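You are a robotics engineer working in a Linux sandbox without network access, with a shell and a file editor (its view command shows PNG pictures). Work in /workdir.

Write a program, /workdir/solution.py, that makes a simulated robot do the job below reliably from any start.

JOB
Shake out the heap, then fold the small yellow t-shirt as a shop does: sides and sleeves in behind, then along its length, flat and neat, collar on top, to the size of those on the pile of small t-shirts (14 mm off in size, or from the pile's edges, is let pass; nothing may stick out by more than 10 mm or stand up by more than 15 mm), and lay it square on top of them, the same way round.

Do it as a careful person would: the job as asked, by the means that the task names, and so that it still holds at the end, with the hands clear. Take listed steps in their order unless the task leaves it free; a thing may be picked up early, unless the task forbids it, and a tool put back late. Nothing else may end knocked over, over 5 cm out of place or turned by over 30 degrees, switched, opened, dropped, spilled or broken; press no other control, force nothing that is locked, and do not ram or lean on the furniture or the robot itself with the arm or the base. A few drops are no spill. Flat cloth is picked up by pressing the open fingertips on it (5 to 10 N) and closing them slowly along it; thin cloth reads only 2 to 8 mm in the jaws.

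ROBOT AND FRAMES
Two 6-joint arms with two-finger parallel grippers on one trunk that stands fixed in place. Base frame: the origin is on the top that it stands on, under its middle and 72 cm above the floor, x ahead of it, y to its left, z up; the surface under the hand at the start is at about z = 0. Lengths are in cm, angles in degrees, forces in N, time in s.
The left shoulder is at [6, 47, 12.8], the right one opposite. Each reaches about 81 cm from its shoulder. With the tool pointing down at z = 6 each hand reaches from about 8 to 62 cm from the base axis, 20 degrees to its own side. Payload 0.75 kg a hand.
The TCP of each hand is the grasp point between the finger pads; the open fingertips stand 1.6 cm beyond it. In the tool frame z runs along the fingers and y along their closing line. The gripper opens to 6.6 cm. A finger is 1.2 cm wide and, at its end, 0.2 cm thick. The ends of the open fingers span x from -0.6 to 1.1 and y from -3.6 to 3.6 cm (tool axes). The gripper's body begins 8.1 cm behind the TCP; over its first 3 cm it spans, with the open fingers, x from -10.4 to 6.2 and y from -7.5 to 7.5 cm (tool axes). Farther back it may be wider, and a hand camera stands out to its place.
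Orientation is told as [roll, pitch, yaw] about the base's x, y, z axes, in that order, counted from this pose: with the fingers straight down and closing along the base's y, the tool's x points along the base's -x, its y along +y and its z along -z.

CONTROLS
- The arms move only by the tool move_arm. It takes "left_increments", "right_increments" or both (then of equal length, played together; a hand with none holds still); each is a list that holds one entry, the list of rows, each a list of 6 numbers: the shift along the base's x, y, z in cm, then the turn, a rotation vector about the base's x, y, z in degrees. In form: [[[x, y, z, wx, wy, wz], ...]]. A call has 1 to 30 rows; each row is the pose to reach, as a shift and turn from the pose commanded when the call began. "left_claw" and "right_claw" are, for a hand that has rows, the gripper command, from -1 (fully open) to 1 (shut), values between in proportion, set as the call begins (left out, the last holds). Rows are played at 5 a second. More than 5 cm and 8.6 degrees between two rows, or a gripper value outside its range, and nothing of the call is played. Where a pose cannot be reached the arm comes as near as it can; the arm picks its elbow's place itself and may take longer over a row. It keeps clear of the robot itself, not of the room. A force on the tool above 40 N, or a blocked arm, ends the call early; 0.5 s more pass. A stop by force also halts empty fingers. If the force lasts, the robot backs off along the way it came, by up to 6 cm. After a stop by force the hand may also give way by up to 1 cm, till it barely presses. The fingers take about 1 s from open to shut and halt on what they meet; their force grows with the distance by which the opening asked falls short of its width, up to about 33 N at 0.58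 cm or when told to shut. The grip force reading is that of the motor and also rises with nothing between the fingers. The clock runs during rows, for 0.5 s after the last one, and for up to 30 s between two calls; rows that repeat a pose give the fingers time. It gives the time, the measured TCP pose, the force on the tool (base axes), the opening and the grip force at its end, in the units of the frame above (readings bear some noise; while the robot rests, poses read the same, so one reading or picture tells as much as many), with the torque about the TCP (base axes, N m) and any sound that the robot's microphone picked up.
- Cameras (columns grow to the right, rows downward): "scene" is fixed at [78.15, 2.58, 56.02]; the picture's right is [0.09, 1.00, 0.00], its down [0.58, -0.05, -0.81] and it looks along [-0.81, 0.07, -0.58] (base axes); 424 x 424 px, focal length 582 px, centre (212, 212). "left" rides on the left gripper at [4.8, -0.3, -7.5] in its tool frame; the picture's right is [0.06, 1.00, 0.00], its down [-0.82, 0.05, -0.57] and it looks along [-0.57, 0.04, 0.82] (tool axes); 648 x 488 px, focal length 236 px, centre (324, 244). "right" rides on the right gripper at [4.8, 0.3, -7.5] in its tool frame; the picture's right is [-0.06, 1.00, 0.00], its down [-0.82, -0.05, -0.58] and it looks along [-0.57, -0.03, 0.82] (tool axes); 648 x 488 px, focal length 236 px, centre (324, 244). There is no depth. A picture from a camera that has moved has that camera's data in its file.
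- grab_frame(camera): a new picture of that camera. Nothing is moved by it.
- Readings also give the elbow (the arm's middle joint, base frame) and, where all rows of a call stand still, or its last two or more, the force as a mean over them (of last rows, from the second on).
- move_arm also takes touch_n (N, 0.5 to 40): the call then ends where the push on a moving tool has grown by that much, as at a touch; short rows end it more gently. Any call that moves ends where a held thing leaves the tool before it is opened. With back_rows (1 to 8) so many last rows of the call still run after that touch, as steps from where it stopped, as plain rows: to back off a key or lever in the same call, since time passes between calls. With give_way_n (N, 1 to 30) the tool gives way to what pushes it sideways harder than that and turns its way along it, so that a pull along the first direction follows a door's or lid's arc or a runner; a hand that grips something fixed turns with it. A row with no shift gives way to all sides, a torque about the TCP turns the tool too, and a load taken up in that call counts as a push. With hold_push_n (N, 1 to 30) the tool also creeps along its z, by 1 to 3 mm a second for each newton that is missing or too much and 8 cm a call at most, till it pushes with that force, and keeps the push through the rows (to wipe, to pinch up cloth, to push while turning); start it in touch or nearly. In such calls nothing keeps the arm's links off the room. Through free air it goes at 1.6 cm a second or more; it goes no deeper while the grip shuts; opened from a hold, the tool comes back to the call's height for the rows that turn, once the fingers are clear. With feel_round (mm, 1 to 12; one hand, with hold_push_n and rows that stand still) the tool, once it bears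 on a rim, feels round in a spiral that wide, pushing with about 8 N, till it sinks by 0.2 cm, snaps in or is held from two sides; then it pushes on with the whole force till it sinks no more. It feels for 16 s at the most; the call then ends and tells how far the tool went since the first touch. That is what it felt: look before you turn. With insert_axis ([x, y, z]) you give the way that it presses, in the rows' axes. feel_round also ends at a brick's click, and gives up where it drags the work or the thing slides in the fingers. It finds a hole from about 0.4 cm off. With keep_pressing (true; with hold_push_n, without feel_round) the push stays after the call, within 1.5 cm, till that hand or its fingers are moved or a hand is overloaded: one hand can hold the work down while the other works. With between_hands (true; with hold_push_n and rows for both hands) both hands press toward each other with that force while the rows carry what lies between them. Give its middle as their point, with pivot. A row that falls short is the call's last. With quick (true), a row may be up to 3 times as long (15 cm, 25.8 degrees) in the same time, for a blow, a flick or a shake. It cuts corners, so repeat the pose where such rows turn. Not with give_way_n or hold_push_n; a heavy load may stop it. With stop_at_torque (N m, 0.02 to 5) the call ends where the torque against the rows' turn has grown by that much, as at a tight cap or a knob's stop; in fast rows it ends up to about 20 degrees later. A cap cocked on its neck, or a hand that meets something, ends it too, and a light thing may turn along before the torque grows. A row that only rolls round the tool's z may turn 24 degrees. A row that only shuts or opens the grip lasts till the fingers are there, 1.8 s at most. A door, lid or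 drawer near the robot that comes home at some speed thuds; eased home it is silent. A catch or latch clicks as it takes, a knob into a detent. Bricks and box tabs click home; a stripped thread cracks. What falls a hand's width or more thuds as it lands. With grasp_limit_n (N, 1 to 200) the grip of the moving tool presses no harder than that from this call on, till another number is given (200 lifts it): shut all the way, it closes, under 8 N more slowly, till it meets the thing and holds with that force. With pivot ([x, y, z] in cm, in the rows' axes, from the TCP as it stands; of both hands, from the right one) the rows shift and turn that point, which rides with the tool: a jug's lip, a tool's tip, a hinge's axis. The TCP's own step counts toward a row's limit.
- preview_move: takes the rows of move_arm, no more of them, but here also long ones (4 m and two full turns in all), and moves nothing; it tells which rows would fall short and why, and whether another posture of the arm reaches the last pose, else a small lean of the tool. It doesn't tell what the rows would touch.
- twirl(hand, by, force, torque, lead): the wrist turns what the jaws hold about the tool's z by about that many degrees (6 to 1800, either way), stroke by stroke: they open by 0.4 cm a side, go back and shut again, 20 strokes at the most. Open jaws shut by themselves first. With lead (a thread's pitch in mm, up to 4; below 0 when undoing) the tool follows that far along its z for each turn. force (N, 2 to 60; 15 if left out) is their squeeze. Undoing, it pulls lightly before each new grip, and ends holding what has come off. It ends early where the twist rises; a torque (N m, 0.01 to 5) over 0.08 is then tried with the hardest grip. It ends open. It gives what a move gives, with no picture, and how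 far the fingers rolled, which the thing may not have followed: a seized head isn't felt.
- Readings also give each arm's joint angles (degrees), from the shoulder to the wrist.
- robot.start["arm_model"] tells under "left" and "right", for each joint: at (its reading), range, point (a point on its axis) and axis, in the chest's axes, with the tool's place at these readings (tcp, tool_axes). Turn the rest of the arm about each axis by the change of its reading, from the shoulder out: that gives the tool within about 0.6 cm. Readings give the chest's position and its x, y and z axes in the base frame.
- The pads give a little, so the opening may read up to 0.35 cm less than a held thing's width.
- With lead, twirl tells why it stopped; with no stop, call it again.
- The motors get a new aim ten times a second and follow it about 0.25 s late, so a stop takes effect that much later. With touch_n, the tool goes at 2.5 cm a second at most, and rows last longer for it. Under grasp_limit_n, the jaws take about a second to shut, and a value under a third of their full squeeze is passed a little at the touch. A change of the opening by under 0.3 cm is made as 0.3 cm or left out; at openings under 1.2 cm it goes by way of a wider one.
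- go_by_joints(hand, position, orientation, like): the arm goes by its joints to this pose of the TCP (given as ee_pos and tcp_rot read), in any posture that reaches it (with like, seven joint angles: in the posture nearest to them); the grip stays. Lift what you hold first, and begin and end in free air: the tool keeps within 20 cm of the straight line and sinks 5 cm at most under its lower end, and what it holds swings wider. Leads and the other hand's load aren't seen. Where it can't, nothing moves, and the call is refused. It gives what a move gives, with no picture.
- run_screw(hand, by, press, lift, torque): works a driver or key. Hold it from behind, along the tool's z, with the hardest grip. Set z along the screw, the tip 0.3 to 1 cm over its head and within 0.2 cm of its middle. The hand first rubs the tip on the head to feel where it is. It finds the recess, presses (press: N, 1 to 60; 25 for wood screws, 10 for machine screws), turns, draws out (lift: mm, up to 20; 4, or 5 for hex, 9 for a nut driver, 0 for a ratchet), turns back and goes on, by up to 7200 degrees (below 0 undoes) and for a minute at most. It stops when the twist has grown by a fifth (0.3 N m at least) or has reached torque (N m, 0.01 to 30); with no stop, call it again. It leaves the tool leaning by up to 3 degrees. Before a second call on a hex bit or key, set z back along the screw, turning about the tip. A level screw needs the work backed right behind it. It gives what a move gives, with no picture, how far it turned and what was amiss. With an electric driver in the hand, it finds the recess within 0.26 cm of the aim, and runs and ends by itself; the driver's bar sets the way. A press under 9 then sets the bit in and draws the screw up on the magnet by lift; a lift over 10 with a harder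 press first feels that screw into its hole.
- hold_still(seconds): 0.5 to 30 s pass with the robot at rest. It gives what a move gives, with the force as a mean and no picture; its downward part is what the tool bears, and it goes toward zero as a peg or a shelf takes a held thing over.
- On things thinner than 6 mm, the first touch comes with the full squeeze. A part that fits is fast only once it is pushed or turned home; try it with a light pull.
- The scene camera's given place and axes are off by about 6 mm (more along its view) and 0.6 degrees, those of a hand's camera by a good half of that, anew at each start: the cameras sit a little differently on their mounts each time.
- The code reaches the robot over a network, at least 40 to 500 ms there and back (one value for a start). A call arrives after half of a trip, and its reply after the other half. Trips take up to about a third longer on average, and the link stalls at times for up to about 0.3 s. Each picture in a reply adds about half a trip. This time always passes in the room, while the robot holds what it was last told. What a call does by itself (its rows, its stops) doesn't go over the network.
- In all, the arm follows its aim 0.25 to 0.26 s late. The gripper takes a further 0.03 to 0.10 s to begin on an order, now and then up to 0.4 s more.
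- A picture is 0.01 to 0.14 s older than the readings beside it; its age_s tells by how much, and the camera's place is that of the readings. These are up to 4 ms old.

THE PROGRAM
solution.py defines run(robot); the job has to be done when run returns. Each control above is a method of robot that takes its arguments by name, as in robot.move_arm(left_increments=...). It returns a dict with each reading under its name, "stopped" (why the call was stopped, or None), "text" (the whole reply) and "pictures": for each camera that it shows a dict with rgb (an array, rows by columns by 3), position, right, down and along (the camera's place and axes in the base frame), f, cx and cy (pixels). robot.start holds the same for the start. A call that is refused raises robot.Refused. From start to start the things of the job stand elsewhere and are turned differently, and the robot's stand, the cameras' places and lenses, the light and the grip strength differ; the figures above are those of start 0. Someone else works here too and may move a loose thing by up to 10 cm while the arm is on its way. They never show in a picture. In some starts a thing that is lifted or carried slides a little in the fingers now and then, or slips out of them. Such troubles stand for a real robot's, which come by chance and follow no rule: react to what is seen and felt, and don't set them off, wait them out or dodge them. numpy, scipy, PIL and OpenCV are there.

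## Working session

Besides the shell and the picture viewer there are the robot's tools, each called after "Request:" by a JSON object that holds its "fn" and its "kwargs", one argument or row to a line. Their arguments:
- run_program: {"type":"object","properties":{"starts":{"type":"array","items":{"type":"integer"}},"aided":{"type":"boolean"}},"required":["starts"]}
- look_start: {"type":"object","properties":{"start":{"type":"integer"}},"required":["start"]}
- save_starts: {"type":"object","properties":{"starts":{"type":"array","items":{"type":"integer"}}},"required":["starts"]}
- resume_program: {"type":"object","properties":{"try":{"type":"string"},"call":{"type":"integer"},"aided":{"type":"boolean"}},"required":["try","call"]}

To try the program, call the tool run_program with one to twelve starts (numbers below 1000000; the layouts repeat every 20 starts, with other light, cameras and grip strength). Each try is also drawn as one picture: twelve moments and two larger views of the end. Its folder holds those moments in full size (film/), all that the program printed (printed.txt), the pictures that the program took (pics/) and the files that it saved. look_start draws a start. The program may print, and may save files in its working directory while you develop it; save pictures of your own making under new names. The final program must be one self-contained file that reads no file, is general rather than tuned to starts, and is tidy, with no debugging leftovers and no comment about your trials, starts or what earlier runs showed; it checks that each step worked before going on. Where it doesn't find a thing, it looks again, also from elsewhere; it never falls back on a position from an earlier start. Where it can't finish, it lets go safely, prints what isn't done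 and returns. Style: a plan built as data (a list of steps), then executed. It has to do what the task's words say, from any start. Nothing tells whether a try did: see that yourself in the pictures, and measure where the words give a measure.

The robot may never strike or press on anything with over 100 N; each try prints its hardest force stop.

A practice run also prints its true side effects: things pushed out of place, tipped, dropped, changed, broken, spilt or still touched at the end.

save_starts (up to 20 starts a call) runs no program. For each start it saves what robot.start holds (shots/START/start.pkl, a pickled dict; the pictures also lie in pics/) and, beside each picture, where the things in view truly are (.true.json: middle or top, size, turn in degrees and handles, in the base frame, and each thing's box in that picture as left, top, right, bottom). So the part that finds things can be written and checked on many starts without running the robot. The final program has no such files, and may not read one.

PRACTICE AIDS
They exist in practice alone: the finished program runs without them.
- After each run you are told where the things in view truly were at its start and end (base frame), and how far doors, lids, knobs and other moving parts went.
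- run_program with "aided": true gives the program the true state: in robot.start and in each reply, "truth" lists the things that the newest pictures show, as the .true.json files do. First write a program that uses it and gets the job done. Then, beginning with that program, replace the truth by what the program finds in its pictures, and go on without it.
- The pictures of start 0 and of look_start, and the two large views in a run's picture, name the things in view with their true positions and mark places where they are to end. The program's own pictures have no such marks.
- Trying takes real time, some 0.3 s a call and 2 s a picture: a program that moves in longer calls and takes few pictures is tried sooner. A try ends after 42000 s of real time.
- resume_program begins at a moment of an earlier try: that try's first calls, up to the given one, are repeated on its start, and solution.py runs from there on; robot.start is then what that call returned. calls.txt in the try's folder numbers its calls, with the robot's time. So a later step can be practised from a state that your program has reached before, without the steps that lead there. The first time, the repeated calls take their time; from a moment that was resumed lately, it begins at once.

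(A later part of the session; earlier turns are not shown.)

Request:
{"fn": "run_program", "kwargs": {
  "starts": [0],
  "aided": true
}}

```text
start 0: the program ran to its end; ended at 14 s after 7 calls; force stops 0; side effects: nieta tee is still touched; picture: runs/003_start0/film.png
truly, at the start (base frame, cm): small yellow t-shirt middle [35.6, 7.1, 2.1], its own corners (two of the hem, then the upper outer ends) [[42.1, -0.5, 0.2], [41.7, 4.7, 2.2], [45.3, 14.6, 0.3], [25.8, 5.3, 0.1]], the middle of its top edge [40.3, 14.9, 0.8], 26% lying open; folded white t-shirt middle [29.0, -26.8, 3.0], turned -112.0 degrees; folded pink t-shirt middle [29.2, -27.2, 1.0], turned -113.0 degrees
truly, at the end (base frame, cm): small yellow t-shirt middle [22.5, 18.6, 20.9], its own corners (two of the hem, then the upper outer ends) [[19.7, 18.4, 0.2], [26.7, 13.1, 15.4], [30.6, 21.7, 29.1], [21.1, 24.0, 14.3]], the middle of its top edge [25.8, 19.9, 28.8], 12% lying open; folded white t-shirt middle [29.0, -26.8, 3.0], turned -112.0 degrees; folded pink t-shirt middle [29.2, -27.2, 1.0], turned -113.0 degrees
truly, parts that move: lowest towel arm turns from 0 (shut) to 122 (open) degrees: 42 at the start, 42 to 42 on the way, 42 at the end
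torque', 'left_finger_gap', 'left_grasp_force', 'left_joint angles', 'left_elbow', 'right_ee_pos', 'right_tcp_rot', 'right_ft_force', 'right_torque', 'right_finger_gap', 'right_grasp_force', 'right_joint angles', 'right_elbow', "left joints allow a turn about the tool's z of", 'chest position', 'chest axes', 'truth', 'pictures'] []
[{'name': 'small yellow t-shirt', 'centre': [22.4, 18.8, 20.9], 'corners': [[18.9, 23.1, 17.9], [16.3, 14.9, 8.7], [26.7, 13.6, 15.2], [30.7, 21.7, 29.0]], 'top_z': 32.1, 'own_corners': [[18.8, 18.9, 0.2], [26.7, 13.6, 15.2], [30.7, 21.7, 29.0], [20.9, 24.2, 14.3]], 'lies_open': 0.13, 'neck': [25.9, 19.9, 28.8]}]
real 227.3
taken
[{'name': 'small yellow t-shirt', 'centre': [22.4, 18.8, 20.9], 'corners': [[21.1, 24.4, 14.4], [15.9, 16.5, 7.2], [26.6, 13.3, 15.2], [31.1, 21.0, 29.9]], 'top_z': 32.1, 'own_corners': [[18.7, 19.3, 0.2], [26.6, 13.3, 15.2], [30.7, 21.7, 29.0], [21.1, 24.4, 14.4]], 'lies_open': 0.13, 'neck': [25.8, 19.9, 28.8]}, {'name': 'folded white t-shirt', 'centre': [29.0, -26.8, 3.0], 'size': [16.3, 17.8, 2.0], 'yaw': -112.0, 'tilt': 0, 'foot_top_z': [2.0, 4.0]}, {'name': 'folded pink t-shirt', 'centre': [29.2, -27.2, 1.0], 'size': [16.3, 17.8, 2.0], 'yaw': -113.0, 'tilt': 0, 'foot_top_z': [0.0, 2.0]}]
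real 233.0
taken
[{'name': 'small yellow t-shirt', 'centre': [22.7, 18.4, 20.9], 'corners': [[18.8, 22.3, 20.0], [16.9, 13.9, 8.8], [27.3, 13.1, 15.5], [30.6, 21.7, 29.1]], 'top_z': 32.2, 'own_corners': [[20.1, 18.0, 0.2], [27.3, 13.1, 15.5], [30.6, 21.7, 29.1], [21.3, 23.7, 14.2]], 'lies_open': 0.12, 'neck': [25.8, 19.9, 28.8]}, {'name': 'folded white t-shirt', 'centre': [29.0, -26.8, 3.0], 'size': [16.3, 17.8, 2.0], 'yaw': -112.0, 'tilt': 0, 'foot_top_z': [2.0, 4.0]}, {'name': 'folded pink t-shirt', 'centre': [29.2, -27.2, 1.0], 'size': [16.3, 17.8, 2.0], 'yaw': -113.0, 'tilt': 0, 'foot_top_z': [0.0, 2.0]}]
real 237.3
taken
[{'name': 'small yellow t-shirt', 'centre': [22.6, 18.4, 20.9], 'corners': [[21.2, 23.8, 14.2], [16.7, 14.1, 8.8], [27.1, 13.0, 15.5], [31.0, 21.0, 29.9]], 'top_z': 32.2, 'own_corners': [[20.1, 18.0, 0.2], [27.1, 13.0, 15.5], [30.6, 21.7, 29.1], [21.2, 23.8, 14.2]], 'lies_open': 0.12, 'neck': [25.8, 19.9, 28.8]}, {'name': 'folded white t-shirt', 'centre': [29.0, -26.8, 3.0], 'size': [16.3, 17.8, 2.0], 'yaw': -112.0, 'tilt': 0, 'foot_top_z': [2.0, 4.0]}, {'name': 'folded pink t-shirt', 'centre': [29.2, -27.2, 1.0], 'size': [16.3, 17.8, 2.0], 'yaw': -113.0, 'tilt': 0, 'foot_top_z': [0.0, 2.0]}]
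```

```bash
cd /workdir; ls -R runs/003_start0; cat runs/003_start0/calls.txt; cut -c1-400 runs/003_start0/printed.txt | head -120
```

```text
runs/003_start0:
calls.txt
film
film.png
pics
printed.txt
solution.py

runs/003_start0/film:
00_0s.png
01_0s.png
02_6s.png
03_6s.png
04_6s.png
05_13s.png
06_13s.png
07_13s.png
08_13s.png
09_13s.png
10_14s.png
11_14s.png

runs/003_start0/pics:
000_left.json
000_left.png
000_right.json
000_right.png
000_scene.json
000_scene.png
007_scene.json
007_scene.png
008_left.json
008_left.png
009_right.json
009_right.png
1 2.6 s move_arm
2 6.3 s move_arm
3 10.0 s move_arm
4 13.0 s move_arm
5 13.2 s grab_frame
6 13.4 s grab_frame
7 13.6 s grab_frame
/workdir/runs/003_start0 ['.link', 'solution.py', 'printed.txt', 'pics'] True
real 10.8
t: 2.6
left_ee_pos: [41.65, 12.59, 7.42]
left_tcp_rot: [0.9, 0.8, -0.1]
left_ft_force: [-9.7, 9.1, 0.1]
left_torque: [0.2, 0.21, 0.04]
left_finger_gap: 6.59
left_grasp_force: 0.0
left_joint angles: [44.0, 32.1, 0.0, 72.7, -0.1, 76.5, 43.9]
left_elbow: [21.1, 32.4, 35.1]
right_ee_pos: [29.16, -23.33, 27.57]
right_tcp_rot: [-0.5, 0.8, 0.2]
right_ft_force: [6.5, 7.4, 3.2]
right_torque: [0.16, -0.26, -0.02]
right_finger_gap: 6.59
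right_grasp_force: 0.0
right_joint angles: [45.5, -4.1, 0.0, 85.7, 0.3, 99.4, 45.3]
right_elbow: [8.71, -44.31, 43.19]
left joints allow a turn about the tool's z of: [210.0, -130.0]
right joints allow a turn about the tool's z of: [130.0, -220.0]
chest position: [-0.0, -0.01, 12.79]
chest axes: [[1.0, 0.0, 0.0], [0.0, 1.0, 0.0], [0.0, 0.0, 1.0]]
['stopped', 'text', 't', 'left_ee_pos', 'left_tcp_rot', 'left_ft_force', 'left_torque', 'left_finger_gap', 'left_grasp_force', 'left_joint angles', 'left_elbow', 'right_ee_pos', 'right_tcp_rot', 'right_ft_force', 'right_torque', 'right_finger_gap', 'right_grasp_force', 'right_joint angles', 'right_elbow', "left joints allow a turn about the tool's z of", "right joints allow a turn about the tool's
[{'name': 'small yellow t-shirt', 'centre': [35.6, 7.1, 2.1], 'corners': [[28.6, 11.4, 2.7], [25.6, 4.1, 0.9], [42.9, -1.9, 1.4], [45.2, 15.7, 0.3]], 'top_z': 6.2, 'own_corners': [[42.1, -0.5, 0.2], [41.7, 4.7, 2.2], [45.3, 14.6, 0.3], [25.8, 5.3, 0.1]], 'lies_open': 0.26, 'neck': [40.3, 14.9, 0.8]}]
real 61.8
t: 6.3
left_ee_pos: [41.93, 12.24, 1.88]
left_tcp_rot: [0.4, 0.2, -0.1]
left_ft_force: [-0.3, 1.5, 0.3]
left_torque: [-0.19, -0.24, -0.03]
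left_finger_gap: 6.59
left_grasp_force: 0.0
left_joint angles: [44.1, 36.1, 0.0, 76.8, -0.1, 67.5, 44.0]
left_elbow: [22.2, 31.29, 33.49]
right_ee_pos: [29.12, -23.36, 27.58]
right_tcp_rot: [-0.6, 0.9, 0.3]
right_ft_force: [-0.6, -0.6, -1.7]
right_torque: [0.15, -0.16, 0.01]
right_finger_gap: 6.59
right_grasp_force: 0.0
right_joint angles: [45.5, -4.2, 0.0, 85.8, 0.3, 99.4, 45.2]
right_elbow: [8.59, -44.3, 43.2]
left joints allow a turn about the tool's z of: [220.0, -130.0]
chest position: [-0.0, -0.01, 12.79]
chest axes: [[1.0, 0.0, 0.0001], [0.0, 1.0, 0.0], [-0.0001, 0.0, 1.0]]
stopped in row 8 (left hand): the force on the tool changed by as much as was asked; the commanded pose now lies on the row's line, as far along as the tool got
['stopped', 'text', 't', 'left_ee_pos', 'left_tcp_rot', 'left_ft_force', 'left_torque', 'left_finger_gap', 'left_grasp_force', 'left_joint angles', 'left_elbow', 'right_ee_pos', 'right_tcp_rot', 'right_ft_force', 'right_torque', 'right_finger_gap', 'right_grasp_force', 'right_joint angles', 'right_elbow', "left joints allow a turn about the tool's z of", 'chest position', 'chest axes', 'stopped in
[{'name': 'small yellow t-shirt', 'centre': [35.8, 7.1, 2.0], 'corners': [[29.0, 11.7, 2.7], [25.6, 4.1, 1.0], [42.9, -1.9, 1.4], [45.1, 15.9, 0.9]], 'top_z': 6.1, 'own_corners': [[42.1, -0.5, 0.2], [41.6, 4.8, 1.1], [45.4, 14.8, 0.6], [25.8, 5.3, 0.1]], 'lies_open': 0.26, 'neck': [40.4, 14.8, 0.1]}]
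real 156.1
t: 10.0
left_ee_pos: [42.01, 11.87, 1.82]
left_tcp_rot: [-0.4, -0.4, -0.1]
left_ft_force: [1.5, -2.0, 9.5]
left_mean force: [3.24, -3.36, 10.03]
left_torque: [-0.09, 0.01, -0.02]
left_finger_gap: 0.68
left_grasp_force: 26.4
left_joint angles: [44.3, 36.1, 0.0, 76.8, 0.1, 66.6, 44.1]
left_elbow: [22.1, 31.32, 33.51]
right_ee_pos: [29.08, -23.37, 27.58]
right_tcp_rot: [-0.6, 0.9, 0.3]
right_ft_force: [-0.7, -3.3, -3.0]
right_mean force: [-1.84, -2.24, -2.49]
right_torque: [0.18, -0.15, 0.03]
right_finger_gap: 6.59
right_grasp_force: 0.2
right_joint angles: [45.5, -4.2, 0.0, 85.7, 0.3, 99.5, 45.2]
right_elbow: [8.59, -44.3, 43.2]
left joints allow a turn about the tool's z of: [220.0, -130.0]
chest position: [-0.0, -0.01, 12.79]
chest axes: [[1.0, 0.0, 0.0001], [0.0, 1.0, 0.0], [-0.0001, 0.0, 1.0]]
['stopped', 'text', 't', 'left_ee_pos', 'left_tcp_rot', 'left_ft_force', 'left_mean force', 'left_torque', 'left_finger_gap', 'left_grasp_force', 'left_joint angles', 'left_elbow', 'right_ee_pos', 'right_tcp_rot', 'right_ft_force', 'right_mean force', 'right_torque', 'right_finger_gap', 'right_grasp_force', 'right_joint angles', 'right_elbow', "left joints allow a turn about the tool's z of", 'che
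[{'name': 'small yellow t-shirt', 'centre': [35.9, 7.4, 2.0], 'corners': [[29.0, 11.7, 2.8], [25.7, 4.0, 0.9], [42.9, -2.1, 1.2], [45.5, 13.6, 1.3]], 'top_z': 6.0, 'own_corners': [[42.2, -0.5, 0.2], [42.3, 6.3, 0.9], [45.0, 14.4, 0.6], [25.9, 5.3, 0.1]], 'lies_open': 0.24, 'neck': [40.6, 12.0, 0.1]}]
real 223.3
t: 13.0
left_ee_pos: [27.46, 19.78, 30.46]
left_tcp_rot: [1.3, 1.0, -0.1]
left_ft_force: [0.9, -0.9, -5.1]
left_torque: [-0.3, -0.11, -0.04]
left_finger_gap: 0.68
left_grasp_force: 25.3
left_joint angles: [51.8, 0.5, 0.0, 74.7, 0.0, 106.5, 51.6]
left_elbow: [9.91, 42.11, 42.7]
right_ee_pos: [29.08, -23.37, 27.58]
right_tcp_rot: [-0.6, 0.9, 0.3]
right_ft_force: [-1.5, -1.4, -1.7]
right_torque: [0.16, -0.15, -0.02]
right_finger_gap: 6.59
right_grasp_force: 0.0
right_joint angles: [45.5, -4.2, 0.0, 85.7, 0.3, 99.6, 45.2]
right_elbow: [8.59, -44.3, 43.2]
left joints allow a turn about the tool's z of: [220.0, -120.0]
chest position: [-0.0, -0.01, 12.79]
chest axes: [[1.0, 0.0, 0.0], [0.0, 1.0, 0.0], [0.0, 0.0, 1.0]]
['stopped', 'text', 't', 'left_ee_pos', 'left_tcp_rot', 'left_ft_force', 'left_torque', 'left_finger_gap', 'left_grasp_force', 'left_joint angles', 'left_elbow', 'right_ee_pos', 'right_tcp_rot', 'right_ft_force', 'right_torque', 'right_finger_gap', 'right_grasp_force', 'right_joint angles', 'right_elbow', "left joints allow a turn about the tool's z of", 'chest position', 'chest axes', 'truth', 'p
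[{'name': 'small yellow t-shirt', 'centre': [22.4, 18.8, 20.9], 'corners': [[18.9, 23.1, 17.9], [16.3, 14.9, 8.7], [26.7, 13.6, 15.2], [30.7, 21.7, 29.0]], 'top_z': 32.1, 'own_corners': [[18.8, 18.9, 0.2], [26.7, 13.6, 15.2], [30.7, 21.7, 29.0], [20.9, 24.2, 14.3]], 'lies_open': 0.13, 'neck': [25.9, 19.9, 28.8]}]
real 227.3
taken
[{'name': 'small yellow t-shirt', 'centre': [22.4, 18.8, 20.9], 'corners': [[21.1, 24.4, 14.4], [15.9, 16.5, 7.2], [26.6, 13.3, 15.2], [31.1, 21.0, 29.9]], 'top_z': 32.1, 'own_corners': [[18.7, 19.3, 0.2], [26.6, 13.3, 15.2], [30.7, 21.7, 29.0], [21.1, 24.4, 14.4]], 'lies_open': 0.13, 'neck': [25.8, 19.9, 28.8]}, {'name': 'folded white t-shirt', 'centre': [29.0, -26.8, 3.0], 'size': [16.3, 17.8, 2
real 233.0
taken
[{'name': 'small yellow t-shirt', 'centre': [22.7, 18.4, 20.9], 'corners': [[18.8, 22.3, 20.0], [16.9, 13.9, 8.8], [27.3, 13.1, 15.5], [30.6, 21.7, 29.1]], 'top_z': 32.2, 'own_corners': [[20.1, 18.0, 0.2], [27.3, 13.1, 15.5], [30.6, 21.7, 29.1], [21.3, 23.7, 14.2]], 'lies_open': 0.12, 'neck': [25.8, 19.9, 28.8]}, {'name': 'folded white t-shirt', 'centre': [29.0, -26.8, 3.0], 'size': [16.3, 17.8, 2
real 237.3
taken
[{'name': 'small yellow t-shirt', 'centre': [22.6, 18.4, 20.9], 'corners': [[21.2, 23.8, 14.2], [16.7, 14.1, 8.8], [27.1, 13.0, 15.5], [31.0, 21.0, 29.9]], 'top_z': 32.2, 'own_corners': [[20.1, 18.0, 0.2], [27.1, 13.0, 15.5], [30.6, 21.7, 29.1], [21.2, 23.8, 14.2]], 'lies_open': 0.12, 'neck': [25.8, 19.9, 28.8]}, {'name': 'folded white t-shirt', 'centre': [29.0, -26.8, 3.0], 'size': [16.3, 17.8, 2
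```

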